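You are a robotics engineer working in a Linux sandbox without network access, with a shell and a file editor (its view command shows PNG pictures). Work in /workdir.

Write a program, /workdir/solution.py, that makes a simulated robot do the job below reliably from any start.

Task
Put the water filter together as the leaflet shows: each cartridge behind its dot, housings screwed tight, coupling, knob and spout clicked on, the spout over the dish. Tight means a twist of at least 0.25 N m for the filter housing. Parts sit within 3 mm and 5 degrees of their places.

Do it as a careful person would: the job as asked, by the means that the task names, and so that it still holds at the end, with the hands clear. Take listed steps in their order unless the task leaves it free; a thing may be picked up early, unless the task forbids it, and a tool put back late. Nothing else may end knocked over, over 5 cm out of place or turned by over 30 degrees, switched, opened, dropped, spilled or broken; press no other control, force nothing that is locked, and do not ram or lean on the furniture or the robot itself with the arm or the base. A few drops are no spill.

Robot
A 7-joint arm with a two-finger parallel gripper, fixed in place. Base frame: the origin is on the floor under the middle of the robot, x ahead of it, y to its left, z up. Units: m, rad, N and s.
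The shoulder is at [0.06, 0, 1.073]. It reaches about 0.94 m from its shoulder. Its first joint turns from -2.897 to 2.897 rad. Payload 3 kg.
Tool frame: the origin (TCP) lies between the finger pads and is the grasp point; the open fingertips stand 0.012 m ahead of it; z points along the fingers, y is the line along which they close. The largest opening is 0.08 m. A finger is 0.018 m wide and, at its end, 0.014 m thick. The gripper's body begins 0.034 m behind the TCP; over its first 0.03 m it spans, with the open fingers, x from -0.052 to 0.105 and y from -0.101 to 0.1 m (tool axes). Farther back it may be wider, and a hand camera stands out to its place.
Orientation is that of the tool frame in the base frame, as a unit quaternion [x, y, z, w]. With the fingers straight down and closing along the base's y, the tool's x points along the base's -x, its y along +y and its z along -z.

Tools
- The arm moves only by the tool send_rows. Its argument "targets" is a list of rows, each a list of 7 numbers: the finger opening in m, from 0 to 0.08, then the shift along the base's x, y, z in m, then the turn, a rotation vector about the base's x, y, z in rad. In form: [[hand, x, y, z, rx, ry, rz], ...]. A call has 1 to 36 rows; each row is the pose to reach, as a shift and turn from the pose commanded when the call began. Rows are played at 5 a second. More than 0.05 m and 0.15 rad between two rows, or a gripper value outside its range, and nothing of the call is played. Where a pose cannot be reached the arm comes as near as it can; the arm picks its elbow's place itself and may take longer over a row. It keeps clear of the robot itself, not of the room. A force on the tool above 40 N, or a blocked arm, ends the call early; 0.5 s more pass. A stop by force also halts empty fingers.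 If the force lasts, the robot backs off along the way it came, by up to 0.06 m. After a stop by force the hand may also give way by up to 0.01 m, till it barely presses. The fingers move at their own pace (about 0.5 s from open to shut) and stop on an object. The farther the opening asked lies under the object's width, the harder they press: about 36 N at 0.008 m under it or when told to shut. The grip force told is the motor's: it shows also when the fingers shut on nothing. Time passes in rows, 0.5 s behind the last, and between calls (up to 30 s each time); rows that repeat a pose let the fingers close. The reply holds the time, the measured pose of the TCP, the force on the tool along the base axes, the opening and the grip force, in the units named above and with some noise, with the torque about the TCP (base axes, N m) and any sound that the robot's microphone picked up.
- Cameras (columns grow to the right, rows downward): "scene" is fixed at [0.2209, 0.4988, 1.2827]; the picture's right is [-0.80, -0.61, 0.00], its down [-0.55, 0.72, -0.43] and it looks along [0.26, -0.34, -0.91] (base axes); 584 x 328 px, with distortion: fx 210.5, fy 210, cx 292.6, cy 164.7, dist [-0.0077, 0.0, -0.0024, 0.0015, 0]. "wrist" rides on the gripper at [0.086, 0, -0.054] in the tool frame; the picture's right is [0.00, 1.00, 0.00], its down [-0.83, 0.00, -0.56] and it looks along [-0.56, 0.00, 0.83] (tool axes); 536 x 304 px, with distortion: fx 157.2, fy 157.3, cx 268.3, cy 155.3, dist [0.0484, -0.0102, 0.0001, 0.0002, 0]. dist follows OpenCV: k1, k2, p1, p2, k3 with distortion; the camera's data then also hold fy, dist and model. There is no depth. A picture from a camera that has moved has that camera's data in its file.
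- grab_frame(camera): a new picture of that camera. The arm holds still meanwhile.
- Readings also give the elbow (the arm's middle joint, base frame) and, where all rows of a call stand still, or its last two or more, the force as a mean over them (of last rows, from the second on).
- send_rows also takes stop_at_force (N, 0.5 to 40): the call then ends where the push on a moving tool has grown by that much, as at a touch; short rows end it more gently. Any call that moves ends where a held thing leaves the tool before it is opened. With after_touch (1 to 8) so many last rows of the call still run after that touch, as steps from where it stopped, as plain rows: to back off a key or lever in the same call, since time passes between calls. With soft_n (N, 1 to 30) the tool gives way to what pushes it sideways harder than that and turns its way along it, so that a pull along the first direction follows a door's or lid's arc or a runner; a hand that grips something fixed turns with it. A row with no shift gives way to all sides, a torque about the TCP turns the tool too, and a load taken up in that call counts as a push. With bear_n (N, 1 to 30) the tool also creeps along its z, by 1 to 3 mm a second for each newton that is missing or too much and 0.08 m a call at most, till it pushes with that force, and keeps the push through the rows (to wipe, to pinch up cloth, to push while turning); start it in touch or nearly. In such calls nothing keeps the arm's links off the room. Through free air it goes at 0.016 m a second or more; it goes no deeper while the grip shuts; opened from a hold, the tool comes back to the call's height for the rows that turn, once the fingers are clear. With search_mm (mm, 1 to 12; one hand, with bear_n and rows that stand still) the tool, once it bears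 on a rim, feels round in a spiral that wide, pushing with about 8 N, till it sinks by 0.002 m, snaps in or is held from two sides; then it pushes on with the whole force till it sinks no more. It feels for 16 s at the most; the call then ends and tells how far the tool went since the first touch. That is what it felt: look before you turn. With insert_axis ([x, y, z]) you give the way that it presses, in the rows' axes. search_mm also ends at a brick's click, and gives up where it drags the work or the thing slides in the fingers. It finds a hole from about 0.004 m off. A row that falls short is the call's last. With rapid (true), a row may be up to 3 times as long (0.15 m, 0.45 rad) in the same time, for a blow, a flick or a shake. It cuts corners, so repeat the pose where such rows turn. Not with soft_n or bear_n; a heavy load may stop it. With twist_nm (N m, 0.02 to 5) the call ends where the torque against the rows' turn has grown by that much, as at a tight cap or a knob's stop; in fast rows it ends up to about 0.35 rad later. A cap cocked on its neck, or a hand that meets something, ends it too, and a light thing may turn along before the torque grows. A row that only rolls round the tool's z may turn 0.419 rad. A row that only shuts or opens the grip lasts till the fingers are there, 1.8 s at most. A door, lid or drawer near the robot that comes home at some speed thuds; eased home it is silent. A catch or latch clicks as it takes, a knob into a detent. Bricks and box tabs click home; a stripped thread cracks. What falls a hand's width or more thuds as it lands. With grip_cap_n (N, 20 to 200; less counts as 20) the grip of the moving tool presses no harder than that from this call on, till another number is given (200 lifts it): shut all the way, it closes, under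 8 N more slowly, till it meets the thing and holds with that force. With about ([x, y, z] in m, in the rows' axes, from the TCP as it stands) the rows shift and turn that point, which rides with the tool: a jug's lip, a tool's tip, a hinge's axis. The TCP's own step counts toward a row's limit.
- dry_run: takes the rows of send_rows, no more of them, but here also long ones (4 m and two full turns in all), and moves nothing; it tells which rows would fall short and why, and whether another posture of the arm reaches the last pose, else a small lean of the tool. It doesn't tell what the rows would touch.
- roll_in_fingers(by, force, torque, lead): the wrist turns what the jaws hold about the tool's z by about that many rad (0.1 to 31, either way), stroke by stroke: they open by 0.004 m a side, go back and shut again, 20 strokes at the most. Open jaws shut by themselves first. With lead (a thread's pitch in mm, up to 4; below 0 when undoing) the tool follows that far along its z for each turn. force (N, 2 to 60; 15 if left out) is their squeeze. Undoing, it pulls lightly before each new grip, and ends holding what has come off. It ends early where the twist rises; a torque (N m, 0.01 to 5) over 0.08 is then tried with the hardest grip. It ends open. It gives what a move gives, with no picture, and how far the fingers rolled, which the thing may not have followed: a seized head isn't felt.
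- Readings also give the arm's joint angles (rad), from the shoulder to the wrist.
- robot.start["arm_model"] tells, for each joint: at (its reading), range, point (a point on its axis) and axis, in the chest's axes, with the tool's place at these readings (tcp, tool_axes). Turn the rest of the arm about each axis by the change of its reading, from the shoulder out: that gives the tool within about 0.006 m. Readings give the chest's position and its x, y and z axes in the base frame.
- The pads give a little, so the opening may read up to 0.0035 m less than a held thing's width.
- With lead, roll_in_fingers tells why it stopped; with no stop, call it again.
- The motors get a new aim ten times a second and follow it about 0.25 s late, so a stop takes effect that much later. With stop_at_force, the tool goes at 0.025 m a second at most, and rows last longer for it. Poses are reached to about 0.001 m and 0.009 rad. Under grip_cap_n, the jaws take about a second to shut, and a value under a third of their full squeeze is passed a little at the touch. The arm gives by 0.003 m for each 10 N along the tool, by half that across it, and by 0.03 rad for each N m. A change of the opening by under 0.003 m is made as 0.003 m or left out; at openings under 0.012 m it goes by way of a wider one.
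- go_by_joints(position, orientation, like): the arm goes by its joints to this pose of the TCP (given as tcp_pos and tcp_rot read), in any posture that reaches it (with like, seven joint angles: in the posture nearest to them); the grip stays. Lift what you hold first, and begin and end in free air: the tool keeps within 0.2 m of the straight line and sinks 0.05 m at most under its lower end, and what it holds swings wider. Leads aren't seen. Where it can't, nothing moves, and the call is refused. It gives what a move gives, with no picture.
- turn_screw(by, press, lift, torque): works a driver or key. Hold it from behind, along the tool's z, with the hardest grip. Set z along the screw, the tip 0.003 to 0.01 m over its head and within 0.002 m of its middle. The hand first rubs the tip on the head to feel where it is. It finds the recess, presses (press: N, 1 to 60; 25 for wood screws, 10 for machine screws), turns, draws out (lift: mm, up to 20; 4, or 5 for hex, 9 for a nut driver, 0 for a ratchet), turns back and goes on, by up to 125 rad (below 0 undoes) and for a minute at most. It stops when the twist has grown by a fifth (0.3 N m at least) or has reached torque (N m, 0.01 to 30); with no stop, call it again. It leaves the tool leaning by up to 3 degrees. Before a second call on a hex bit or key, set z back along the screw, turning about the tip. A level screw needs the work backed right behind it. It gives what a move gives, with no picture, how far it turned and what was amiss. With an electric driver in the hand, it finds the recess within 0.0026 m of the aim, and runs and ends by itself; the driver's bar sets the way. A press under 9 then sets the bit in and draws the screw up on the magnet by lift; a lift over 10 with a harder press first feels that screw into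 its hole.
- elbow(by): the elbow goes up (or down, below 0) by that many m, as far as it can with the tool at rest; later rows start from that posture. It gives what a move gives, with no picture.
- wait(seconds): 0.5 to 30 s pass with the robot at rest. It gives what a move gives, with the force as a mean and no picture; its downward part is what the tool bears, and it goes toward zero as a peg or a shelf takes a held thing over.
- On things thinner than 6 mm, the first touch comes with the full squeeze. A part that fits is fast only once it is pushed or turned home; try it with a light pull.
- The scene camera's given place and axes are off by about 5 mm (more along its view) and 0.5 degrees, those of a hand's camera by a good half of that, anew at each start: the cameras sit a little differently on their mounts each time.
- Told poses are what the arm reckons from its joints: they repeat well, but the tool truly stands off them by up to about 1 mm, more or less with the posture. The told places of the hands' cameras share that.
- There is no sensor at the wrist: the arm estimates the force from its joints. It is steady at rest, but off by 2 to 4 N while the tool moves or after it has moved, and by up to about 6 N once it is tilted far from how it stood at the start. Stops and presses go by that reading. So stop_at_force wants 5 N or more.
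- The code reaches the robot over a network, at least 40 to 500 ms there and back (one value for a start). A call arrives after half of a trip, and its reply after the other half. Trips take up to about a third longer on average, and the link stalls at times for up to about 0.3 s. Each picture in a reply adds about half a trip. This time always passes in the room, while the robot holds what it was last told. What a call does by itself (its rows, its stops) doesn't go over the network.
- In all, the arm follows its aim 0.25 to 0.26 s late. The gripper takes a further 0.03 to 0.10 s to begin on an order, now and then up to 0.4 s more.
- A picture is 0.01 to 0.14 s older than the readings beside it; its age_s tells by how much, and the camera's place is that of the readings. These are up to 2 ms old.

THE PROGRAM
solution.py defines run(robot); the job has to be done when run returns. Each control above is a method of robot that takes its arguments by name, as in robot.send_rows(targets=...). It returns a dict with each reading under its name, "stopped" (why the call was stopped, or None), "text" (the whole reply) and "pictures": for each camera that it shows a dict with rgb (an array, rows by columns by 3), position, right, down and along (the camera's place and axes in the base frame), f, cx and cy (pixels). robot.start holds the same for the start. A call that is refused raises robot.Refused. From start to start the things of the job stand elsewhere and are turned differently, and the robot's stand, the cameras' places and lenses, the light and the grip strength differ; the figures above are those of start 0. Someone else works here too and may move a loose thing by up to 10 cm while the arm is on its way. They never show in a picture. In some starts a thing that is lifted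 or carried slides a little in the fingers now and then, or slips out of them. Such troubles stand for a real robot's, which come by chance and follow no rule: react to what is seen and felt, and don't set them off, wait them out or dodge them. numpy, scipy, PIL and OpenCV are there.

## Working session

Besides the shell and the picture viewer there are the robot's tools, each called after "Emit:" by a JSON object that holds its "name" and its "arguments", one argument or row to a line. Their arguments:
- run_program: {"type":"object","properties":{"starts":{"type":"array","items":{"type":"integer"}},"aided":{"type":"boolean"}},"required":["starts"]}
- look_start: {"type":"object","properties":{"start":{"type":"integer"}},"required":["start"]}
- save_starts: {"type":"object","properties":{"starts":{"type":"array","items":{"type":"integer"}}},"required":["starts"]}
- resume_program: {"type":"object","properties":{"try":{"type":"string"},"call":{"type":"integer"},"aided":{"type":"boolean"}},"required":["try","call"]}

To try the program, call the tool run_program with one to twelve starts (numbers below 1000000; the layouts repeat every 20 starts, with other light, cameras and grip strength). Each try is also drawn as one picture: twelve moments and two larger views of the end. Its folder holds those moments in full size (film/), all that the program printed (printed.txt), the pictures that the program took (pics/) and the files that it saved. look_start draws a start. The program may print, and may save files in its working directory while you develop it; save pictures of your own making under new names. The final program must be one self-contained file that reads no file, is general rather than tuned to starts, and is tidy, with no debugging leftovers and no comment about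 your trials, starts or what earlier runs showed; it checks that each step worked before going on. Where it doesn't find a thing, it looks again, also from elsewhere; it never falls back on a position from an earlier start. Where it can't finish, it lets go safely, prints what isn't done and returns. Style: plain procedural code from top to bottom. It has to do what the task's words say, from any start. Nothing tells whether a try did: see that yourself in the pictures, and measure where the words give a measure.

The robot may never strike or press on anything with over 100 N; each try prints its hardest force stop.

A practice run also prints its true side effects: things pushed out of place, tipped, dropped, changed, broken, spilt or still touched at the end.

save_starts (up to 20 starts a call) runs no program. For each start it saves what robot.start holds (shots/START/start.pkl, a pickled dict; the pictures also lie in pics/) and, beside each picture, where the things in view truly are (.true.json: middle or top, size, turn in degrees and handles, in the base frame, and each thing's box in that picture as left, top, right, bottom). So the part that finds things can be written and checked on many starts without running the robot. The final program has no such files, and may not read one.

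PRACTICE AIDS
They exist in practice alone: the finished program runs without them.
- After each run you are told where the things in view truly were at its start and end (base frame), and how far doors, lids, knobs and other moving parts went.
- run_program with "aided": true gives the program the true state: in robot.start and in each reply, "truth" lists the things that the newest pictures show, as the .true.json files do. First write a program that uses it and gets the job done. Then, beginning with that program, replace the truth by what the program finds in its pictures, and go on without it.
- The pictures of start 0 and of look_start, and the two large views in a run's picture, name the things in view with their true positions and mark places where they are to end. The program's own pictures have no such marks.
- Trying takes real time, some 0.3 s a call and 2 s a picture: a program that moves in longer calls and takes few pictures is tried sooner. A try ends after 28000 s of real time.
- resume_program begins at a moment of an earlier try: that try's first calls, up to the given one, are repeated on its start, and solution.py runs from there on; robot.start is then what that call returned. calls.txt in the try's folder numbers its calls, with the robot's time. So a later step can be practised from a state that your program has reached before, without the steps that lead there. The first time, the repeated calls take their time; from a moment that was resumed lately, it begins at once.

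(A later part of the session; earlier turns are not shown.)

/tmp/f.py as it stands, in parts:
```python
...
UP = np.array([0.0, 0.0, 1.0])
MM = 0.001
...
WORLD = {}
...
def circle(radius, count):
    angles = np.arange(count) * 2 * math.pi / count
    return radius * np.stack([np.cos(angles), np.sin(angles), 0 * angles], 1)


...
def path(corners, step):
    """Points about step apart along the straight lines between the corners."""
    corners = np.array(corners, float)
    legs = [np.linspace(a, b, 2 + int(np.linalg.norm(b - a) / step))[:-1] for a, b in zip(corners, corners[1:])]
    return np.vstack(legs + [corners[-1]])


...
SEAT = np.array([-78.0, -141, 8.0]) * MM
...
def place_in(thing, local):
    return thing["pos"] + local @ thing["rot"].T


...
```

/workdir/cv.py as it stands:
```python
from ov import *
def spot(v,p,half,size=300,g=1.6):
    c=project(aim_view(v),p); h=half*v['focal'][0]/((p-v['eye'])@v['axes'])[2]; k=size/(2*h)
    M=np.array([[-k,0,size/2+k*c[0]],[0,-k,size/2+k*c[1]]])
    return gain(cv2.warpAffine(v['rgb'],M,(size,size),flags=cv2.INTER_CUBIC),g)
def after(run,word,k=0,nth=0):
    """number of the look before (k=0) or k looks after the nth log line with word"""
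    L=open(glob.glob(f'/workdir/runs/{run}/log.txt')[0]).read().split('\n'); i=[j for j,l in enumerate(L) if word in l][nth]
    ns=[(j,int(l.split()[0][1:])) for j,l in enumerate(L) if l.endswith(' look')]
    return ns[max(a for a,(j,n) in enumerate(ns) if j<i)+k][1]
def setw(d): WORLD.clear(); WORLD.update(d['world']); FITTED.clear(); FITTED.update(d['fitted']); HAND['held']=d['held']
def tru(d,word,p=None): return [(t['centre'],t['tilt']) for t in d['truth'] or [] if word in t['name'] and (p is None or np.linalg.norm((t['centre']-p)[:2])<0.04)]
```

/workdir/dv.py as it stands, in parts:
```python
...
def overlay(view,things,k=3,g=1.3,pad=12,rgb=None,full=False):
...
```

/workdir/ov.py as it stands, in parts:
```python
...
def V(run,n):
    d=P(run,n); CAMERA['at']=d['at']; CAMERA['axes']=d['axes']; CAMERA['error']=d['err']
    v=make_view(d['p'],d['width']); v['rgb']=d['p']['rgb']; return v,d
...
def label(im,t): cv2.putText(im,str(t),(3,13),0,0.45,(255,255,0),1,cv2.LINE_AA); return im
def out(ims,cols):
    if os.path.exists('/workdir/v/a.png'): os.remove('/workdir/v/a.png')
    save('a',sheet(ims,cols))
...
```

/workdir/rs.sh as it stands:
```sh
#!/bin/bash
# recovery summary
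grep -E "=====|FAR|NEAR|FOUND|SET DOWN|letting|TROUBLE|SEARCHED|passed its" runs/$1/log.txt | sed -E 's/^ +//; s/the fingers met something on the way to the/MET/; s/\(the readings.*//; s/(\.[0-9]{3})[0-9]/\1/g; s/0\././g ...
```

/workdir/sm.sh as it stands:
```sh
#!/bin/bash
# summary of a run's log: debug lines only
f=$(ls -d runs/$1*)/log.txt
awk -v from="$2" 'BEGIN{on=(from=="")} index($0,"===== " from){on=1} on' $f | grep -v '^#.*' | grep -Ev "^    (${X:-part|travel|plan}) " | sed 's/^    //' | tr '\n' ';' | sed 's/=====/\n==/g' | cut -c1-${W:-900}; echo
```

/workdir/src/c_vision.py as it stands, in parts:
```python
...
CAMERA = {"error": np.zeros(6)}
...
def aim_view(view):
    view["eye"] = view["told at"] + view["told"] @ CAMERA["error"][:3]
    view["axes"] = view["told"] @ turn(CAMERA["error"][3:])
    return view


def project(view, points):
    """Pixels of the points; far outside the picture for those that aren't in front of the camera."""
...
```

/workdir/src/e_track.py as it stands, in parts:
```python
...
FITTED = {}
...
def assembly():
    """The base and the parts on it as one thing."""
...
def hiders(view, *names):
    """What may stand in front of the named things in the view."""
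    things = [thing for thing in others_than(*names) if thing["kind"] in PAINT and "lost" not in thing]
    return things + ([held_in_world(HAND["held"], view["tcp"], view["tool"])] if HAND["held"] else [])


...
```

Emit:
{"name": "run_program", "arguments": {
  "starts": [61,62,63,64,65,66,67,68,69,74,76,79],
  "aided": true
}}

```text
start 61: the program ran to its end; ended at 1600 s after 817 calls; force stops 0; side effects: none; picture: runs/035_start61/film.png
truly, at the start (base frame, m): water filter base middle [0.49, 0.143, 0.744], turned -99.0 degrees; housing seal middle [0.29, 0.57, 0.734], turned 1.0 degrees; sediment cartridge middle [0.372, 0.407, 0.775], turned 1.0 degrees; cartridge cap middle [0.28, -0.118, 0.733], turned 0.0 degrees; housing seal middle [0.291, 0.485, 0.734], turned 1.0 degrees; carbon cartridge middle [0.37, 0.567, 0.775], turned 1.0 degrees; cartridge cap middle [0.28, -0.188, 0.733], turned 0.0 degrees; housing seal middle [0.292, 0.4, 0.734], turned 1.0 degrees; ceramic cartridge middle [0.371, 0.487, 0.775], turned 1.0 degrees; cartridge cap middle [0.279, -0.258, 0.733], turned 0.0 degrees; drip dish middle [0.356, -0.128, 0.733], turned 0.0 degrees; drip grille middle [0.355, -0.248, 0.736], turned 0.0 degrees; filter housing middle [0.45, 0.573, 0.79], turned 1.0 degrees; filter housing middle [0.451, 0.488, 0.79], turned 1.0 degrees; filter housing middle [0.452, 0.403, 0.79], turned 1.0 degrees; inlet coupling middle [0.434, -0.114, 0.738], turned 0.0 degrees
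truly, at the end (base frame, m): water filter base middle [0.49, 0.144, 0.744], turned -100.0 degrees; housing seal middle [0.539, 0.231, 0.752], turned 56.0 degrees; sediment cartridge middle [0.538, 0.23, 0.801], turned -31.0 degrees; cartridge cap middle [0.539, 0.23, 0.851], turned 32.0 degrees; housing seal middle [0.525, 0.151, 0.752], turned 19.0 degrees; carbon cartridge middle [0.525, 0.152, 0.801], turned 51.0 degrees; cartridge cap middle [0.525, 0.151, 0.851], turned 15.0 degrees; housing seal middle [0.511, 0.072, 0.752], turned 21.0 degrees; ceramic cartridge middle [0.512, 0.073, 0.801], turned 24.0 degrees; cartridge cap middle [0.512, 0.073, 0.851], turned 12.0 degrees; drip dish middle [0.424, 0.026, 0.737], turned 14.0 degrees; drip grille middle [0.423, 0.027, 0.746], turned 61.0 degrees; filter housing middle [0.538, 0.23, 0.82], turned 108.0 degrees; filter housing middle [0.524, 0.151, 0.82], turned 114.0 degrees; filter housing middle [0.511, 0.073, 0.82], turned 120.0 degrees; inlet coupling middle [0.546, 0.28, 0.764], turned 82.0 degrees
seal 1: the seal 1 slipped out of the fingers
The water filter is put together.

start 62: the program ran to its end; ended at 1353 s after 778 calls; force stops 0; side effects: none; picture: runs/035_start62/film.png
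truly, at the start (base frame, m): water filter base middle [0.551, 0.141, 0.744], turned -88.0 degrees; housing seal middle [0.358, 0.56, 0.734], turned 1.0 degrees; sediment cartridge middle [0.441, 0.397, 0.775], turned 1.0 degrees; cartridge cap middle [0.341, -0.095, 0.733], turned 0.0 degrees; housing seal middle [0.36, 0.475, 0.734], turned 1.0 degrees; carbon cartridge middle [0.439, 0.557, 0.775], turned 1.0 degrees; cartridge cap middle [0.341, -0.165, 0.733], turned 0.0 degrees; housing seal middle [0.361, 0.391, 0.734], turned 1.0 degrees; ceramic cartridge middle [0.44, 0.477, 0.775], turned 1.0 degrees; cartridge cap middle [0.341, -0.235, 0.733], turned 0.0 degrees; drip dish middle [0.417, -0.105, 0.733], turned 0.0 degrees; drip grille middle [0.417, -0.225, 0.736], turned 0.0 degrees; filter housing middle [0.518, 0.563, 0.79], turned 1.0 degrees; filter housing middle [0.52, 0.478, 0.79], turned 1.0 degrees; filter housing middle [0.521, 0.393, 0.79], turned 1.0 degrees; inlet coupling middle [0.495, -0.09, 0.738], turned 0.0 degrees
truly, at the end (base frame, m): water filter base middle [0.551, 0.14, 0.744], turned -89.0 degrees; housing seal middle [0.582, 0.234, 0.752], turned -10.0 degrees; sediment cartridge middle [0.581, 0.234, 0.801], turned -15.0 degrees; cartridge cap middle [0.582, 0.234, 0.851], turned 21.0 degrees; housing seal middle [0.584, 0.154, 0.752], turned -28.0 degrees; carbon cartridge middle [0.583, 0.154, 0.801], turned 66.0 degrees; cartridge cap middle [0.583, 0.154, 0.851], turned 1.0 degrees; housing seal middle [0.586, 0.074, 0.752], turned 15.0 degrees; ceramic cartridge middle [0.585, 0.074, 0.801], turned 27.0 degrees; cartridge cap middle [0.586, 0.073, 0.851], turned 13.0 degrees; drip dish middle [0.509, 0.01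, 0.737], turned 93.0 degrees; drip grille middle [0.509, 0.011, 0.746], turned -86.0 degrees; filter housing middle [0.581, 0.234, 0.82], turned 126.0 degrees; filter housing middle [0.583, 0.154, 0.82], turned 131.0 degrees; filter housing middle [0.585, 0.074, 0.82], turned 137.0 degrees; inlet coupling middle [0.58, 0.284, 0.764], turned 148.0 degrees
The water filter is put together.

start 63: the program ran to its end; ended at 1448 s after 876 calls; force stops 0; side effects: none; picture: runs/035_start63/film.png
truly, at the start (base frame, m): water filter base middle [0.396, 0.464, 0.744], turned -40.0 degrees; sediment cartridge middle [0.173, 0.576, 0.775], turned 45.0 degrees; cartridge cap middle [0.485, 0.14, 0.733], turned 47.0 degrees; housing seal middle [0.06, 0.576, 0.734], turned 45.0 degrees; carbon cartridge middle [0.06, 0.689, 0.775], turned 45.0 degrees; cartridge cap middle [0.535, 0.092, 0.733], turned 47.0 degrees; housing seal middle [0.12, 0.516, 0.734], turned 45.0 degrees; ceramic cartridge middle [0.117, 0.633, 0.775], turned 45.0 degrees; cartridge cap middle [0.586, 0.044, 0.733], turned 47.0 degrees; drip dish middle [0.544, 0.188, 0.733], turned 47.0 degrees; drip grille middle [0.631, 0.106, 0.736], turned 47.0 degrees; filter housing middle [0.113, 0.75, 0.79], turned 45.0 degrees; filter housing middle [0.173, 0.689, 0.79], turned 45.0 degrees; filter housing middle [0.233, 0.629, 0.79], turned 45.0 degrees; inlet coupling middle [0.587, 0.255, 0.738], turned 47.0 degrees; tap knob middle [0.696, 0.152, 0.736], turned 47.0 degrees
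truly, at the end (base frame, m): water filter base middle [0.396, 0.464, 0.744], turned -40.0 degrees; housing seal middle [0.345, 0.549, 0.752], turned 19.0 degrees; sediment cartridge middle [0.345, 0.549, 0.801], turned 17.0 degrees; cartridge cap middle [0.346, 0.549, 0.851], turned 63.0 degrees; housing seal middle [0.407, 0.497, 0.752], turned 19.0 degrees; carbon cartridge middle [0.408, 0.498, 0.801], turned 112.0 degrees; cartridge cap middle [0.407, 0.498, 0.851], turned 91.0 degrees; housing seal middle [0.469, 0.446, 0.752], turned 65.0 degrees; ceramic cartridge middle [0.469, 0.445, 0.801], turned 72.0 degrees; cartridge cap middle [0.47, 0.446, 0.851], turned 79.0 degrees; drip dish middle [0.466, 0.347, 0.737], turned 135.0 degrees; drip grille middle [0.466, 0.347, 0.746], turned -63.0 degrees; filter housing middle [0.345, 0.548, 0.82], turned -177.0 degrees; filter housing middle [0.406, 0.497, 0.82], turned -170.0 degrees; filter housing middle [0.468, 0.446, 0.82], turned -164.0 degrees; inlet coupling middle [0.306, 0.58, 0.764], turned -123.0 degrees
cap 2: the fingers didn't close on the cap 2 as they should
The water filter is put together.

start 64: the program ran to its end; ended at 1259 s after 791 calls; force stops 1, the hardest at 40 N; side effects: none; picture: runs/035_start64/film.png
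truly, at the start (base frame, m): water filter base middle [0.505, 0.289, 0.744], turned -91.0 degrees; housing seal middle [0.338, 0.681, 0.734], turned 1.0 degrees; sediment cartridge middle [0.422, 0.519, 0.775], turned 1.0 degrees; cartridge cap middle [0.365, 0.039, 0.733], turned -5.0 degrees; housing seal middle [0.34, 0.596, 0.734], turned 1.0 degrees; carbon cartridge middle [0.418, 0.678, 0.775], turned 1.0 degrees; cartridge cap middle [0.358, -0.031, 0.733], turned -5.0 degrees; housing seal middle [0.343, 0.511, 0.734], turned 1.0 degrees; ceramic cartridge middle [0.42, 0.598, 0.775], turned 1.0 degrees; cartridge cap middle [0.352, -0.1, 0.733], turned -5.0 degrees; drip dish middle [0.44, 0.022, 0.733], turned -5.0 degrees; drip grille middle [0.429, -0.097, 0.736], turned -5.0 degrees; filter housing middle [0.498, 0.685, 0.79], turned 1.0 degrees; filter housing middle [0.5, 0.6, 0.79], turned 1.0 degrees; filter housing middle [0.503, 0.516, 0.79], turned 1.0 degrees; inlet coupling middle [0.519, 0.03, 0.738], turned -5.0 degrees
truly, at the end (base frame, m): water filter base middle [0.506, 0.29, 0.744], turned -91.0 degrees; housing seal middle [0.541, 0.383, 0.752], turned 30.0 degrees; sediment cartridge middle [0.541, 0.383, 0.801], turned -54.0 degrees; cartridge cap middle [0.541, 0.383, 0.851], turned 3.0 degrees; housing seal middle [0.539, 0.303, 0.752], turned -29.0 degrees; carbon cartridge middle [0.54, 0.302, 0.801], turned 59.0 degrees; cartridge cap middle [0.54, 0.302, 0.851], turned 6.0 degrees; housing seal middle [0.537, 0.221, 0.752], turned -28.0 degrees; ceramic cartridge middle [0.536, 0.222, 0.801], turned 32.0 degrees; cartridge cap middle [0.535, 0.222, 0.851], turned -2.0 degrees; drip dish middle [0.458, 0.163, 0.737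], turned 49.0 degrees; drip grille middle [0.458, 0.164, 0.746], turned -66.0 degrees; filter housing middle [0.54, 0.382, 0.82], turned 131.0 degrees; filter housing middle [0.538, 0.302, 0.82], turned 119.0 degrees; filter housing middle [0.537, 0.222, 0.82], turned 126.0 degrees; inlet coupling middle [0.541, 0.432, 0.764], turned 171.0 degrees
The water filter is put together.

start 65: the program ran to its end; ended at 1628 s after 856 calls; force stops 1, the hardest at 40 N; side effects: none; picture: runs/035_start65/film.png
truly, at the start (base frame, m): water filter base middle [0.429, 0.139, 0.744], turned -88.0 degrees; housing seal middle [0.252, 0.565, 0.734], turned -1.0 degrees; sediment cartridge middle [0.328, 0.398, 0.775], turned -1.0 degrees; cartridge cap middle [0.253, -0.141, 0.733], turned 5.0 degrees; housing seal middle [0.25, 0.48, 0.734], turned -1.0 degrees; carbon cartridge middle [0.332, 0.558, 0.775], turned -1.0 degrees; cartridge cap middle [0.259, -0.211, 0.733], turned 5.0 degrees; housing seal middle [0.248, 0.395, 0.734], turned -1.0 degrees; ceramic cartridge middle [0.33, 0.478, 0.775], turned -1.0 degrees; cartridge cap middle [0.265, -0.281, 0.733], turned 5.0 degrees; drip dish middle [0.33, -0.145, 0.733], turned 5.0 degrees; drip grille middle [0.34, -0.264, 0.736], turned 5.0 degrees; filter housing middle [0.412, 0.561, 0.79], turned -1.0 degrees; filter housing middle [0.41, 0.476, 0.79], turned -1.0 degrees; filter housing middle [0.408, 0.391, 0.79], turned -1.0 degrees; inlet coupling middle [0.406, -0.123, 0.738], turned 5.0 degrees
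truly, at the end (base frame, m): water filter base middle [0.428, 0.14, 0.744], turned -88.0 degrees; housing seal middle [0.458, 0.235, 0.752], turned -28.0 degrees; sediment cartridge middle [0.458, 0.235, 0.801], turned -26.0 degrees; cartridge cap middle [0.459, 0.235, 0.851], turned 58.0 degrees; housing seal middle [0.461, 0.154, 0.752], turned -27.0 degrees; carbon cartridge middle [0.461, 0.155, 0.801], turned 57.0 degrees; cartridge cap middle [0.46, 0.156, 0.851], turned 23.0 degrees; housing seal middle [0.464, 0.074, 0.752], turned -28.0 degrees; ceramic cartridge middle [0.464, 0.074, 0.801], turned 30.0 degrees; cartridge cap middle [0.464, 0.075, 0.851], turned 31.0 degrees; drip dish middle [0.388, 0.01, 0.737], turned 36.0 degrees; drip grille middle [0.388, 0.011, 0.746], turned 80.0 degrees; filter housing middle [0.458, 0.234, 0.82], turned 118.0 degrees; filter housing middle [0.46, 0.154, 0.82], turned 122.0 degrees; filter housing middle [0.463, 0.074, 0.82], turned 126.0 degrees; inlet coupling middle [0.456, 0.284, 0.764], turned 86.0 degrees
seal 3: the arm stopped: stopped in row 11: the force on the tool passed its limit at 40 N (the readings are from after the stop); the commanded pose is now the measured one
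The water filter is put together.

start 66: the program ran to its end; ended at 1578 s after 831 calls; force stops 0; side effects: none; picture: runs/035_start66/film.png
truly, at the start (base frame, m): water filter base middle [0.584, 0.148, 0.744], turned -73.0 degrees; housing seal middle [0.414, 0.59, 0.734], turned -6.0 degrees; sediment cartridge middle [0.477, 0.418, 0.775], turned -6.0 degrees; cartridge cap middle [0.404, -0.151, 0.733], turned 4.0 degrees; housing seal middle [0.405, 0.505, 0.734], turned -6.0 degrees; carbon cartridge middle [0.493, 0.577, 0.775], turned -6.0 degrees; cartridge cap middle [0.408, -0.221, 0.733], turned 4.0 degrees; housing seal middle [0.397, 0.421, 0.734], turned -6.0 degrees; ceramic cartridge middle [0.485, 0.497, 0.775], turned -6.0 degrees; cartridge cap middle [0.413, -0.291, 0.733], turned 4.0 degrees; drip dish middle [0.48, -0.157, 0.733], turned 4.0 degrees; drip grille middle [0.488, -0.276, 0.736], turned 4.0 degrees; filter housing middle [0.573, 0.574, 0.79], turned -6.0 degrees; filter housing middle [0.564, 0.489, 0.79], turned -6.0 degrees; filter housing middle [0.556, 0.405, 0.79], turned -6.0 degrees; inlet coupling middle [0.557, -0.137, 0.738], turned 4.0 degrees
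truly, at the end (base frame, m): water filter base middle [0.582, 0.148, 0.744], turned -74.0 degrees; housing seal middle [0.589, 0.247, 0.752], turned -12.0 degrees; sediment cartridge middle [0.589, 0.247, 0.801], turned -19.0 degrees; cartridge cap middle [0.589, 0.247, 0.851], turned 33.0 degrees; housing seal middle [0.611, 0.17, 0.752], turned -12.0 degrees; carbon cartridge middle [0.611, 0.17, 0.801], turned 78.0 degrees; cartridge cap middle [0.612, 0.169, 0.851], turned 23.0 degrees; housing seal middle [0.632, 0.093, 0.752], turned 48.0 degrees; ceramic cartridge middle [0.634, 0.093, 0.801], turned 54.0 degrees; cartridge cap middle [0.634, 0.093, 0.851], turned 29.0 degrees; drip dish middle [0.575, 0.013, 0.737], turned 101.0 degrees; drip grille middle [0.576, 0.013, 0.746], turned -82.0 degrees; filter housing middle [0.588, 0.247, 0.82], turned 136.0 degrees; filter housing middle [0.61, 0.17, 0.82], turned 139.0 degrees; filter housing middle [0.632, 0.093, 0.82], turned 147.0 degrees; inlet coupling middle [0.574, 0.295, 0.764], turned 155.0 degrees
The water filter is put together.

start 67: the program ran to its end; ended at 1243 s after 749 calls; force stops 1, the hardest at 40 N; side effects: none; picture: runs/035_start67/film.png
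truly, at the start (base frame, m): water filter base middle [0.404, 0.243, 0.744], turned -94.0 degrees; housing seal middle [0.247, 0.666, 0.734], turned -1.0 degrees; sediment cartridge middle [0.324, 0.5, 0.775], turned -1.0 degrees; cartridge cap middle [0.242, -0.033, 0.733], turned 6.0 degrees; housing seal middle [0.246, 0.581, 0.734], turned -1.0 degrees; carbon cartridge middle [0.327, 0.66, 0.775], turned -1.0 degrees; cartridge cap middle [0.25, -0.103, 0.733], turned 6.0 degrees; housing seal middle [0.244, 0.496, 0.734], turned -1.0 degrees; ceramic cartridge middle [0.326, 0.58, 0.775], turned -1.0 degrees; cartridge cap middle [0.258, -0.172, 0.733], turned 6.0 degrees; drip dish middle [0.319, -0.035, 0.733], turned 6.0 degrees; drip grille middle [0.332, -0.154, 0.736], turned 6.0 degrees; filter housing middle [0.407, 0.664, 0.79], turned -1.0 degrees; filter housing middle [0.405, 0.579, 0.79], turned -1.0 degrees; filter housing middle [0.404, 0.494, 0.79], turned -1.0 degrees; inlet coupling middle [0.395, -0.011, 0.738], turned 6.0 degrees
truly, at the end (base frame, m): water filter base middle [0.404, 0.242, 0.744], turned -94.0 degrees; housing seal middle [0.444, 0.333, 0.752], turned -32.0 degrees; sediment cartridge middle [0.443, 0.332, 0.801], turned -8.0 degrees; cartridge cap middle [0.443, 0.332, 0.851], turned 13.0 degrees; housing seal middle [0.439, 0.253, 0.752], turned -37.0 degrees; carbon cartridge middle [0.438, 0.253, 0.801], turned 47.0 degrees; cartridge cap middle [0.438, 0.253, 0.851], turned 30.0 degrees; housing seal middle [0.433, 0.174, 0.752], turned -32.0 degrees; ceramic cartridge middle [0.431, 0.173, 0.801], turned 19.0 degrees; cartridge cap middle [0.431, 0.173, 0.851], turned 27.0 degrees; drip dish middle [0.35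, 0.118, 0.737], turned 10.0 degrees; drip grille middle [0.351, 0.118, 0.746], turned 32.0 degrees; filter housing middle [0.444, 0.333, 0.82], turned 107.0 degrees; filter housing middle [0.438, 0.253, 0.82], turned 111.0 degrees; filter housing middle [0.432, 0.173, 0.82], turned 115.0 degrees; inlet coupling middle [0.447, 0.383, 0.765], turned 114.0 degrees
The water filter is put together.

start 68: the program ran to its end; ended at 1731 s after 859 calls; force stops 0; side effects: none; picture: runs/035_start68/film.png
truly, at the start (base frame, m): water filter base middle [0.421, 0.429, 0.744], turned -37.0 degrees; housing seal middle [-0.018, 0.587, 0.734], turned 43.0 degrees; sediment cartridge middle [0.153, 0.52, 0.775], turned 43.0 degrees; cartridge cap middle [0.453, 0.103, 0.733], turned 48.0 degrees; housing seal middle [0.04, 0.525, 0.734], turned 43.0 degrees; carbon cartridge middle [0.044, 0.638, 0.775], turned 43.0 degrees; cartridge cap middle [0.505, 0.057, 0.733], turned 48.0 degrees; housing seal middle [0.098, 0.462, 0.734], turned 43.0 degrees; ceramic cartridge middle [0.099, 0.579, 0.775], turned 43.0 degrees; cartridge cap middle [0.558, 0.01, 0.733], turned 48.0 degrees; drip dish middle [0.511, 0.154, 0.733], turned 48.0 degrees; drip grille middle [0.601, 0.074, 0.736], turned 48.0 degrees; filter housing middle [0.1, 0.696, 0.79], turned 43.0 degrees; filter housing middle [0.157, 0.633, 0.79], turned 43.0 degrees; filter housing middle [0.215, 0.571, 0.79], turned 43.0 degrees; inlet coupling middle [0.552, 0.222, 0.738], turned 48.0 degrees
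truly, at the end (base frame, m): water filter base middle [0.421, 0.429, 0.744], turned -38.0 degrees; housing seal middle [0.367, 0.513, 0.752], turned -143.0 degrees; sediment cartridge middle [0.367, 0.514, 0.801], turned 16.0 degrees; cartridge cap middle [0.368, 0.513, 0.851], turned 71.0 degrees; housing seal middle [0.431, 0.464, 0.752], turned -94.0 degrees; carbon cartridge middle [0.431, 0.463, 0.801], turned 124.0 degrees; cartridge cap middle [0.431, 0.464, 0.851], turned 67.0 degrees; housing seal middle [0.493, 0.413, 0.763], turned 84.0 degrees; ceramic cartridge middle [0.099, 0.579, 0.775], turned 43.0 degrees; cartridge cap middle [0.558, 0.011, 0.733], turned 48.0 degrees; drip dish middle [0.494, 0.316, 0.737], turned 141.0 degrees; drip grille middle [0.495, 0.317, 0.746], turned -42.0 degrees; filter housing middle [0.367, 0.512, 0.82], turned -178.0 degrees; filter housing middle [0.43, 0.463, 0.82], turned -172.0 degrees; filter housing middle [0.215, 0.571, 0.79], turned 43.0 degrees; inlet coupling middle [0.328, 0.543, 0.764], turned -172.0 degrees
seal 1: the seal 1 slipped out of the fingers
seal 2: the seal 2 slipped out of the fingers
seal 3: the seal 3 slipped out of the fingers
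seal 3: it isn't to be found
Not done: seal 3, ceramic, cap 3, housing 1

start 69: the program ran to its end; ended at 1679 s after 821 calls; force stops 0; side effects: none; picture: runs/035_start69/film.png
truly, at the start (base frame, m): water filter base middle [0.579, 0.298, 0.744], turned -102.0 degrees; housing seal middle [0.4, 0.7, 0.734], turned 0.0 degrees; sediment cartridge middle [0.48, 0.535, 0.775], turned 0.0 degrees; cartridge cap middle [0.401, 0.047, 0.733], turned -5.0 degrees; housing seal middle [0.4, 0.615, 0.734], turned 0.0 degrees; carbon cartridge middle [0.48, 0.695, 0.775], turned 0.0 degrees; cartridge cap middle [0.395, -0.023, 0.733], turned -5.0 degrees; housing seal middle [0.4, 0.53, 0.734], turned 0.0 degrees; ceramic cartridge middle [0.48, 0.615, 0.775], turned 0.0 degrees; cartridge cap middle [0.39, -0.093, 0.733], turned -5.0 degrees; drip dish middle [0.476, 0.031, 0.733], turned -5.0 degrees; drip grille middle [0.466, -0.089, 0.736], turned -5.0 degrees; filter housing middle [0.56, 0.7, 0.79], turned 0.0 degrees; filter housing middle [0.56, 0.615, 0.79], turned 0.0 degrees; filter housing middle [0.56, 0.53, 0.79], turned 0.0 degrees; inlet coupling middle [0.555, 0.04, 0.738], turned -5.0 degrees
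truly, at the end (base frame, m): water filter base middle [0.579, 0.299, 0.744], turned -102.0 degrees; housing seal middle [0.632, 0.384, 0.752], turned 16.0 degrees; sediment cartridge middle [0.631, 0.384, 0.801], turned -48.0 degrees; cartridge cap middle [0.631, 0.384, 0.851], turned -24.0 degrees; housing seal middle [0.615, 0.305, 0.752], turned -42.0 degrees; carbon cartridge middle [0.614, 0.305, 0.801], turned 33.0 degrees; cartridge cap middle [0.614, 0.304, 0.851], turned -12.0 degrees; housing seal middle [0.598, 0.227, 0.752], turned 17.0 degrees; ceramic cartridge middle [0.597, 0.227, 0.801], turned 22.0 degrees; cartridge cap middle [0.598, 0.227, 0.851], turned -2.0 degrees; drip dish middle [0.508, 0.184, 0.737], turned 69.0 degrees; drip grille middle [0.508, 0.185, 0.746], turned -79.0 degrees; filter housing middle [0.631, 0.383, 0.82], turned 107.0 degrees; filter housing middle [0.614, 0.305, 0.82], turned 112.0 degrees; filter housing middle [0.597, 0.227, 0.82], turned 116.0 degrees; inlet coupling middle [0.641, 0.432, 0.764], turned 175.0 degrees
The water filter is put together.

start 74: the program ran to its end; ended at 1821 s after 1058 calls; force stops 1, the hardest at 42 N; side effects: none; picture: runs/035_start74/film.png
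truly, at the start (base frame, m): water filter base middle [0.547, 0.14, 0.744], turned -90.0 degrees; housing seal middle [0.342, 0.582, 0.734], turned 3.0 degrees; sediment cartridge middle [0.429, 0.42, 0.775], turned 3.0 degrees; cartridge cap middle [0.371, -0.119, 0.733], turned -12.0 degrees; housing seal middle [0.346, 0.497, 0.734], turned 3.0 degrees; carbon cartridge middle [0.422, 0.58, 0.775], turned 3.0 degrees; cartridge cap middle [0.356, -0.187, 0.733], turned -12.0 degrees; housing seal middle [0.35, 0.412, 0.734], turned 3.0 degrees; ceramic cartridge middle [0.426, 0.5, 0.775], turned 3.0 degrees; cartridge cap middle [0.341, -0.255, 0.733], turned -12.0 degrees; drip dish middle [0.443, -0.145, 0.733], turned -12.0 degrees; drip grille middle [0.417, -0.262, 0.736], turned -12.0 degrees; filter housing middle [0.502, 0.589, 0.79], turned 3.0 degrees; filter housing middle [0.506, 0.504, 0.79], turned 3.0 degrees; filter housing middle [0.509, 0.419, 0.79], turned 3.0 degrees; inlet coupling middle [0.523, -0.147, 0.738], turned -12.0 degrees
truly, at the end (base frame, m): water filter base middle [0.548, 0.141, 0.744], turned -91.0 degrees; housing seal middle [0.583, 0.234, 0.752], turned -95.0 degrees; sediment cartridge middle [0.583, 0.233, 0.801], turned -19.0 degrees; cartridge cap middle [0.584, 0.233, 0.851], turned 9.0 degrees; housing seal middle [0.582, 0.153, 0.752], turned 163.0 degrees; carbon cartridge middle [0.582, 0.154, 0.801], turned 98.0 degrees; cartridge cap middle [0.583, 0.153, 0.851], turned 5.0 degrees; housing seal middle [0.581, 0.073, 0.752], turned 18.0 degrees; ceramic cartridge middle [0.579, 0.072, 0.801], turned 23.0 degrees; cartridge cap middle [0.58, 0.073, 0.851], turned 14.0 degrees; drip dish middle [0.502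, 0.013, 0.737], turned 84.0 degrees; drip grille middle [0.505, 0.012, 0.748], turned -78.0 degrees; filter housing middle [0.582, 0.233, 0.82], turned 119.0 degrees; filter housing middle [0.581, 0.153, 0.82], turned 128.0 degrees; filter housing middle [0.58, 0.073, 0.82], turned 137.0 degrees; inlet coupling middle [0.583, 0.283, 0.764], turned 34.0 degrees
grille: the part doesn't line up with its seat
seal 1: the seal 1 slipped out of the fingers
seal 2: the seal 2 slipped out of the fingers
sediment: the sediment slipped out of the fingers
cap 1: the part doesn't line up with its seat
The water filter is put together.

start 76: the program ran to its end; ended at 1182 s after 706 calls; force stops 0; side effects: none; picture: runs/035_start76/film.png
truly, at the start (base frame, m): water filter base middle [0.502, 0.143, 0.744], turned -91.0 degrees; housing seal middle [0.356, 0.558, 0.734], turned 0.0 degrees; sediment cartridge middle [0.434, 0.393, 0.775], turned 0.0 degrees; cartridge cap middle [0.344, -0.138, 0.733], turned 2.0 degrees; housing seal middle [0.355, 0.473, 0.734], turned 0.0 degrees; carbon cartridge middle [0.436, 0.553, 0.775], turned 0.0 degrees; cartridge cap middle [0.346, -0.208, 0.733], turned 2.0 degrees; housing seal middle [0.354, 0.388, 0.734], turned 0.0 degrees; ceramic cartridge middle [0.435, 0.473, 0.775], turned 0.0 degrees; cartridge cap middle [0.349, -0.278, 0.733], turned 2.0 degrees; drip dish middle [0.42, -0.146, 0.733], turned 2.0 degrees; drip grille middle [0.424, -0.265, 0.736], turned 2.0 degrees; filter housing middle [0.516, 0.557, 0.79], turned 0.0 degrees; filter housing middle [0.515, 0.472, 0.79], turned 0.0 degrees; filter housing middle [0.514, 0.387, 0.79], turned 0.0 degrees; inlet coupling middle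 [0.498, -0.128, 0.738], turned 2.0 degrees
truly, at the end (base frame, m): water filter base middle [0.503, 0.144, 0.744], turned -92.0 degrees; housing seal middle [0.539, 0.236, 0.752], turned -15.0 degrees; sediment cartridge middle [0.538, 0.236, 0.801], turned -19.0 degrees; cartridge cap middle [0.539, 0.236, 0.851], turned 13.0 degrees; housing seal middle [0.536, 0.156, 0.752], turned 13.0 degrees; carbon cartridge middle [0.537, 0.156, 0.801], turned 63.0 degrees; cartridge cap middle [0.537, 0.156, 0.851], turned 10.0 degrees; housing seal middle [0.534, 0.076, 0.752], turned 14.0 degrees; ceramic cartridge middle [0.534, 0.077, 0.801], turned 21.0 degrees; cartridge cap middle [0.534, 0.077, 0.851], turned 14.0 degrees; drip dish middle [0.454, 0.017, 0.737], turned 82.0 degrees; drip grille middle [0.455, 0.017, 0.746], turned -68.0 degrees; filter housing middle [0.538, 0.236, 0.82], turned 121.0 degrees; filter housing middle [0.535, 0.156, 0.82], turned 122.0 degrees; filter housing middle [0.533, 0.076, 0.82], turned 133.0 degrees; inlet coupling middle [0.539, 0.286, 0.764], turned 152.0 degrees
The water filter is put together.

start 79: the program ran to its end; ended at 1335 s after 813 calls; force stops 1, the hardest at 40 N; side effects: none; picture: runs/035_start79/film.png
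truly, at the start (base frame, m): water filter base middle [0.401, 0.295, 0.744], turned -84.0 degrees; housing seal middle [0.251, 0.701, 0.734], turned -1.0 degrees; sediment cartridge middle [0.329, 0.535, 0.775], turned -1.0 degrees; cartridge cap middle [0.247, 0.013, 0.733], turned -2.0 degrees; housing seal middle [0.25, 0.616, 0.734], turned -1.0 degrees; carbon cartridge middle [0.331, 0.695, 0.775], turned -1.0 degrees; cartridge cap middle [0.244, -0.057, 0.733], turned -2.0 degrees; housing seal middle [0.249, 0.531, 0.734], turned -1.0 degrees; ceramic cartridge middle [0.33, 0.615, 0.775], turned -1.0 degrees; cartridge cap middle [0.241, -0.127, 0.733], turned -2.0 degrees; drip dish middle [0.322, 0.0, 0.733], turned -2.0 degrees; drip grille middle [0.318, -0.119, 0.736], turned -2.0 degrees; filter housing middle [0.411, 0.699, 0.79], turned -1.0 degrees; filter housing middle [0.41, 0.614, 0.79], turned -1.0 degrees; filter housing middle [0.409, 0.529, 0.79], turned -1.0 degrees; inlet coupling middle [0.401, 0.012, 0.738], turned -2.0 degrees
truly, at the end (base frame, m): water filter base middle [0.401, 0.296, 0.744], turned -84.0 degrees; housing seal middle [0.424, 0.392, 0.752], turned -23.0 degrees; sediment cartridge middle [0.423, 0.392, 0.801], turned -13.0 degrees; cartridge cap middle [0.422, 0.392, 0.851], turned 15.0 degrees; housing seal middle [0.431, 0.312, 0.752], turned 36.0 degrees; carbon cartridge middle [0.432, 0.312, 0.801], turned 56.0 degrees; cartridge cap middle [0.432, 0.312, 0.851], turned -10.0 degrees; housing seal middle [0.44, 0.232, 0.752], turned -21.0 degrees; ceramic cartridge middle [0.44, 0.231, 0.801], turned 29.0 degrees; cartridge cap middle [0.44, 0.231, 0.851], turned 53.0 degrees; drip dish middle [0.368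, 0.164, 0.737], turned 3.0 degrees; drip grille middle [0.368, 0.164, 0.746], turned 29.0 degrees; filter housing middle [0.424, 0.391, 0.82], turned 115.0 degrees; filter housing middle [0.432, 0.312, 0.82], turned 119.0 degrees; filter housing middle [0.44, 0.232, 0.82], turned 122.0 degrees; inlet coupling middle [0.419, 0.441, 0.764], turned 108.0 degrees
The water filter is put together.
```

```bash
cd /workdir; W=1500 ./rs.sh 035_start68; W=1500 ./rs.sh 035_start74 | grep -v '^== [a-z0-9 ]*;$'; W=1600 ./sm.sh 035_start74 grille | head -4
```

```text
== dish;
== knob;
== coupling;SEARCHED coupling [-63.1,-4.1,.0] .01 .68;
== grille;
== seal 1;TROUBLE the seal 1 slipped out of the fingers;
== seal 1;FAR seal 1 [.364,.498,.764] 30 .424 [([.365,.5,.764],28)];NEAR seal 1 [.364,.498,.764] 27 .635 [([.365,.5,.764],28)];FOUND seal 1 [.364,.500,.761] 27;SET DOWN [.531,.211,.758] -1;letting go [-.2,.4,.4];NEAR seal 1 [.547,.219,.725] 0 .708 [([.548,.22,.726],0)];FOUND seal 1 [.546,.219,.724] 0;
== seal 2;TROUBLE the seal 2 slipped out of the fingers;
== seal 2;FAR seal 2 [.330,.448,.722] 2 .351 [([.331,.448,.722],0)];NEAR seal 2 [.330,.447,.721] 1 .693 [([.331,.448,.722],0)];FOUND seal 2 [.330,.447,.72] 0;
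== seal 3;TROUBLE the seal 3 slipped out of the fingers;
== seal 3;TROUBLE it isn't to be found;
== seal 3;
== sediment;
== carbon;
== cap 1;
== cap 2;
== housing 2;
== housing 3;
== spout;


== grille;TROUBLE the part doesn't line up with its seat;
== grille;#241 send_ {'stop_at_force': 40} t347 p[.505,.012,.764] F[-3.3,.7,11.4] w.0 q mean force: [-1.68,-.8,38.24] ;
== seal 1;TROUBLE the seal 1 slipped out of the fingers;
== seal 1;FAR seal 1 [.361,.558,.735] 17 .399 [([.361,.558,.733],15)];NEAR seal 1 [.361,.557,.734] 16 .683 [([.361,.558,.733],15)];FOUND seal 1 [.360,.557,.731] 16;SET DOWN [.490,-.293,.790] -.98;letting go [.4,-.1,7.6];NEAR carbon [.492,-.294,.779] 1 .604 [([.492,-.295,.775],0)];FOUND carbon [.492,-.294,.724] 0;SET DOWN [.546,-.146,.749] -1;letting go [-.1,.2,.9];NEAR seal 1 [.523,-.146,.727] 2 .798 [([.523,-.146,.726],0)];FOUND seal 1 [.523,-.146,.724] 0;
== seal 2;TROUBLE the seal 2 slipped out of the fingers;
== seal 2;FAR seal 2 [.582,.145,.766] 28 .404 [([.582,.146,.764],28)];NEAR seal 2 [.582,.145,.766] 28 .598 [([.582,.146,.764],28)];FOUND seal 2 [.582,.147,.763] 28;SET DOWN [.504,-.135,.759] -1;letting go [-.5,.5,.3];NEAR seal 2 [.523,-.144,.726] 2 .806 [([.522,-.144,.726],0)];FOUND seal 2 [.523,-.144,.724] 0;
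== sediment;TROUBLE the sediment slipped out of the fingers;
== sediment;FAR sediment [.430,.421,.781] 0 .682 [([.43,.422,.775],0)];NEAR sediment [.430,.421,.779] 0 .656 [([.43,.422,.775],0)];FOUND sediment [.430,.421,.724] 0;
== cap 1;TROUBLE the part doesn't line up with its seat;


== grille;grip [-0.6, -0.1, 0.1] [0.0, -0.0, -0.0] 0.4 T[-0.2,-0.1,0.2]0;held [1.8, 0.0, -0.3] [-0.0, 0.065, 0.0] 0.31 0.47 T[-0.9,-0.1,1.2]3;base [-1.2, 0.0] -0 0.67;held [-0.1, 0.0, -0.3] [0.0, -0.0, 0.0] 0.46 0.48 T[-1.2,0.5,1.5]3;base [1.9, 2.6] 0.37 0.46;bearer [0.0, 0.2, 0.0];miss [4.1, 2.7, -11.3] [0.001, -0.064, 0.0];held [0.0, 0.0, 0.0] [-0.0, -0.0, -0.0] 0.47 0.49 T[-1.8,0.4,1.6]1;base [-1.5, -1.8] -0.41 0.41;bearer [-0.1, 0.1, 0.0];miss [-3.0, -1.7, -11.1] [-0.001, 0.003, 0.0];held [0.0, 0.0, 0.0] [0.0, -0.0, -0.0] 0.49 0.5 T[-1.3,0.3,1.4]1;base [1.5, 1.8] 0.35 0.44;bearer [-0.0, 0.1, 0.0];miss [1.8, 1.5, -11.0] [-0.001, 0.003, 0.0];held [-0.0, 0.0, -0.0] [0.0, 0.0, -0.0] 0.47 0.49 T[-1.4,-0.1,1.9]1;base [-1.3, -1.6] -0.36 0.38;bearer [-0.1, 0.1, 0.0];miss [-2.2, -1.0, -11.5] [-0.008, -0.003, 0.0];held [0.0, -0.1, 0.0] [-0.0, 0.0, 0.0] 0.48 0.5 T[-1.4,-0.4,1.2]0;base [1.2, 1.8] 0.39 0.44;bearer [0.1, 0.2, 0.0];miss [2.0, 2.0, -10.8] [0.004, -0.002, 0.0];held [-0.0, 0.0, -0.0] [0.0, -0.0, -0.0] 0.46 0.49 T[-1.8,0.4,1.8]1;base [-0.8, -1.5] 0.28 0.41;bearer [0.2, -0.1, 0.0];miss [-0.5, -2.3, -11.3] [-0.009, -0.002, 0.0];held [0.0, -0.0, 0.0] [-0.0, -0.0, 0.0] 0.47 0.48 T[-1.6,0.5,1.8]0;base [0.7, 0.9] -0.3 0.42;bearer [0.1, 0.3, 0.0];miss [-0.7, 2.6, -11.3] [0.002, -0.005, 0.0];TROUBLE the part doesn't line up with its seat;
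== grille;held [0.1, 0.0, 0.3] [-0.0, -0.0, -0.0] 0.48 0.49 T[-1.4,0.4,0.8]1;base [-1.9, -2.2] -0.36 0.71;held [-0.1, -0.0, -0.3] [0.0, -0.0, 0.0] 0.46 0.49 T[-1.2,0.0,1.8]1;base [2.2, 2.5] 0.43 0.43;bearer [0.1, 0.2, 0.0];miss [1.3, 0.2, -11.4] [0.002, 0.001, -0.0];held [0.0, -0.0, 0.0] [-0.0, -0.0, 0.0] 0.46 0.5 T[-1.1,0.1,1.7]1;base [-0.6, -0.7] 0.19 0.42;bearer [0.1, -0.3, 0.0];miss [0.1, -1.2, -11.4] [0.002, 0.001, -0.0];gap 2.619;base [0.7, 0.2] 0.08 0.42;over seat grille [0.0, -0.0, 3.1] 0 0.41;pressed grille 1.8;base [-1.5, -1.4] -0.47 0.48;over seat grille [-0.0, -0.1, 6.0] 0 0.48;pressed grille 1.2;base [-0.6, 0.1] -0.15 0.48;over seat grille [0.0, -0.0, -0.2] 0 0.21;
== seal 1;grip [-0.3, 0.1, -0.1] [-0.006, -0.001, -0.0] 0.67 T[0.9,0.6,0.2]0;TROUBLE the seal 1 slipped out of the fingers;
```

```bash
cd /workdir && cat > t.py <<'EOF'
from cv import *
run='035_start74'; ims=[]
for k in (1,2):
    n=after(run,'===== grille',0)
L=open(f'runs/{run}/log.txt').read().split('\n')
ns=[]; n=None; on=False
for l in L:
    if l.endswith(' look'): n=int(l.split()[0][1:])
    if '=====' in l: on='grille' in l
    if on and l.startswith('    base ['): ns.append((n,l.strip()))
print(ns)
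for n,l in (ns[1],ns[2]):
    v,d=V(run,n); setw(d)
    im=overlay(v,[assembly()]+hiders(v,'base',*FITTED)[-1:],k=2,rgb=v['rgb'],full=True); ims.append(im[:400,200:900])
for n,l in (ns[-2],ns[-1]):
    v,d=V(run,n); setw(d); print(tru(d,'grille'),tru(d,'dish'))
    ims.append(spot(v,place_in(WORLD['base'],SEAT)+0.02*UP,0.05,400))
out(ims,2)
EOF
python t.py
```

```text
[(161, 'base [-1.2, 0.0] -0 0.67'), (163, 'base [1.9, 2.6] 0.37 0.46'), (167, 'base [-1.5, -1.8] -0.41 0.41'), (171, 'base [1.5, 1.8] 0.35 0.44'), (175, 'base [-1.3, -1.6] -0.36 0.38'), (179, 'base [1.2, 1.8] 0.39 0.44'), (183, 'base [-0.8, -1.5] 0.28 0.41'), (187, 'base [0.7, 0.9] -0.3 0.42'), (194, 'base [-1.9, -2.2] -0.36 0.71'), (196, 'base [2.2, 2.5] 0.43 0.43'), (200, 'base [-0.6, -0.7] 0.19 0.42'), (208, 'base [0.7, 0.2] 0.08 0.42'), (224, 'base [-1.5, -1.4] -0.47 0.48'), (244, 'base [-0.6, 0.1] -0.15 0.48')]
[([0.508, 0.012, 0.748], 8)] [([0.503, 0.012, 0.737], 0)]
[([0.506, 0.012, 0.748], 6)] [([0.503, 0.012, 0.737], 0)]
```

View /workdir/v/a.png

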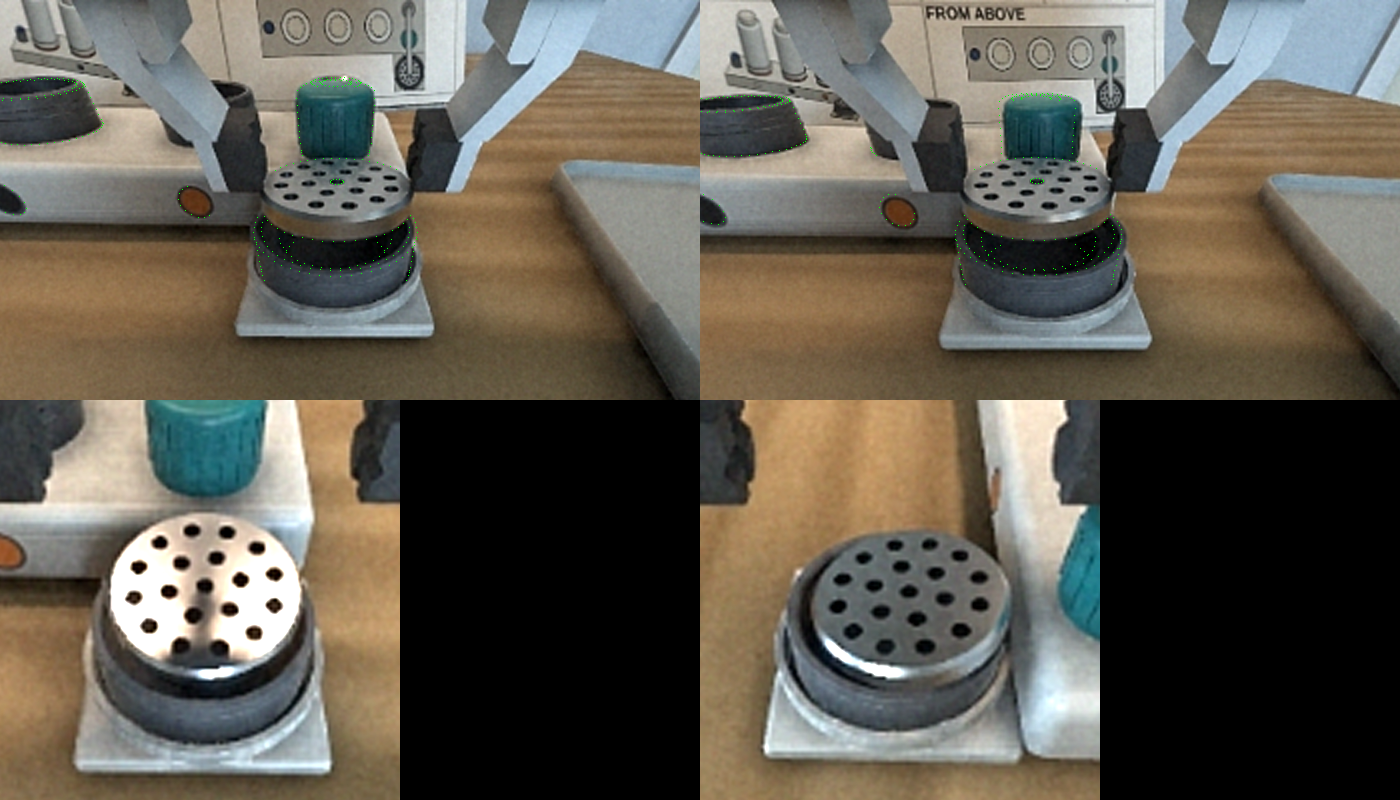

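```bash
cd /workdir && cat > cases2.py <<'EOF'
from cv import *
import os
def looks(run):
    """(step, look number, following lines) for each look"""
    L=open(f'/workdir/runs/{run}/log.txt').read().split('\n'); step='study'; o=[]
    for j,l in enumerate(L):
        if '=====' in l: step=l.split('=====')[1].strip()
        if l.endswith(' look'):
            nx=[]
            for x in L[j+1:]:
                if x.startswith('#') or '=====' in x: break
                nx.append(x.strip())
            o.append((step,int(l.split()[0][1:]),nx))
    return o
def runs(pat): return sorted(os.path.basename(os.path.dirname(f)) for f in glob.glob(f'/workdir/runs/{pat}*/log.txt'))
EOF
cat > t.py <<'EOF'
from cases2 import *
# mean colour profile across the plate's edges, in plate millimetres, over many runs
import collections
lines={'front top':([-110,-167,8],[-110,-115,8],[1,0,0]),'front foot':([-110,-167,0],[-110,-115,0],[1,0,0]),
       'right top':([-106,-173,8],[-92,-173,8],[0,1,0]),'left top':([-106,-109,8],[-92,-109,8],[0,1,0]),
       'right foot':([-106,-173,0],[-60,-173,0],[0,1,0]),'left foot':([-106,-109,0],[-60,-109,0],[0,1,0])}
ims=[]
for run in runs('035')[:8]:
    ls=looks(run); n=[n for s,n,nx in ls if s=='study' and any(x.startswith('base') for x in nx)]
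    nd=[n for s,n,nx in ls if s=='study'][-2]
    _,d=V(run,nd); base=d['world']['base']; err=d['err']
    v,_=V(run,n[3]); CAMERA['error']=err; aim_view(v)
    p=place_in(base,SEAT); size=350; half=0.045
    im=spot(v,p,half,size,1.1); c=project(v,p); h=half*v['focal'][0]/((p-v['eye'])@v['axes'])[2]; k=size/(2*h)
    for a,b,_ in lines.values():
        for u in project(v,place_in(base,path([a,b],4)*MM)): cv2.circle(im,tuple(np.round((size/2-k*(u-c))*16).astype(int).tolist()),14,(0,255,0),-1,cv2.LINE_AA,4)
    for r in (31.9,28.6):
      for u in project(v,place_in(base,(circle(r,40)+[-78,-141,13.4])*MM)): cv2.circle(im,tuple(np.round((size/2-k*(u-c))*16).astype(int).tolist()),12,(255,0,0),-1,cv2.LINE_AA,4)
    ims.append(label(im,run))
out(ims,4)
EOF
python t.py
```

```text
(no output)
```

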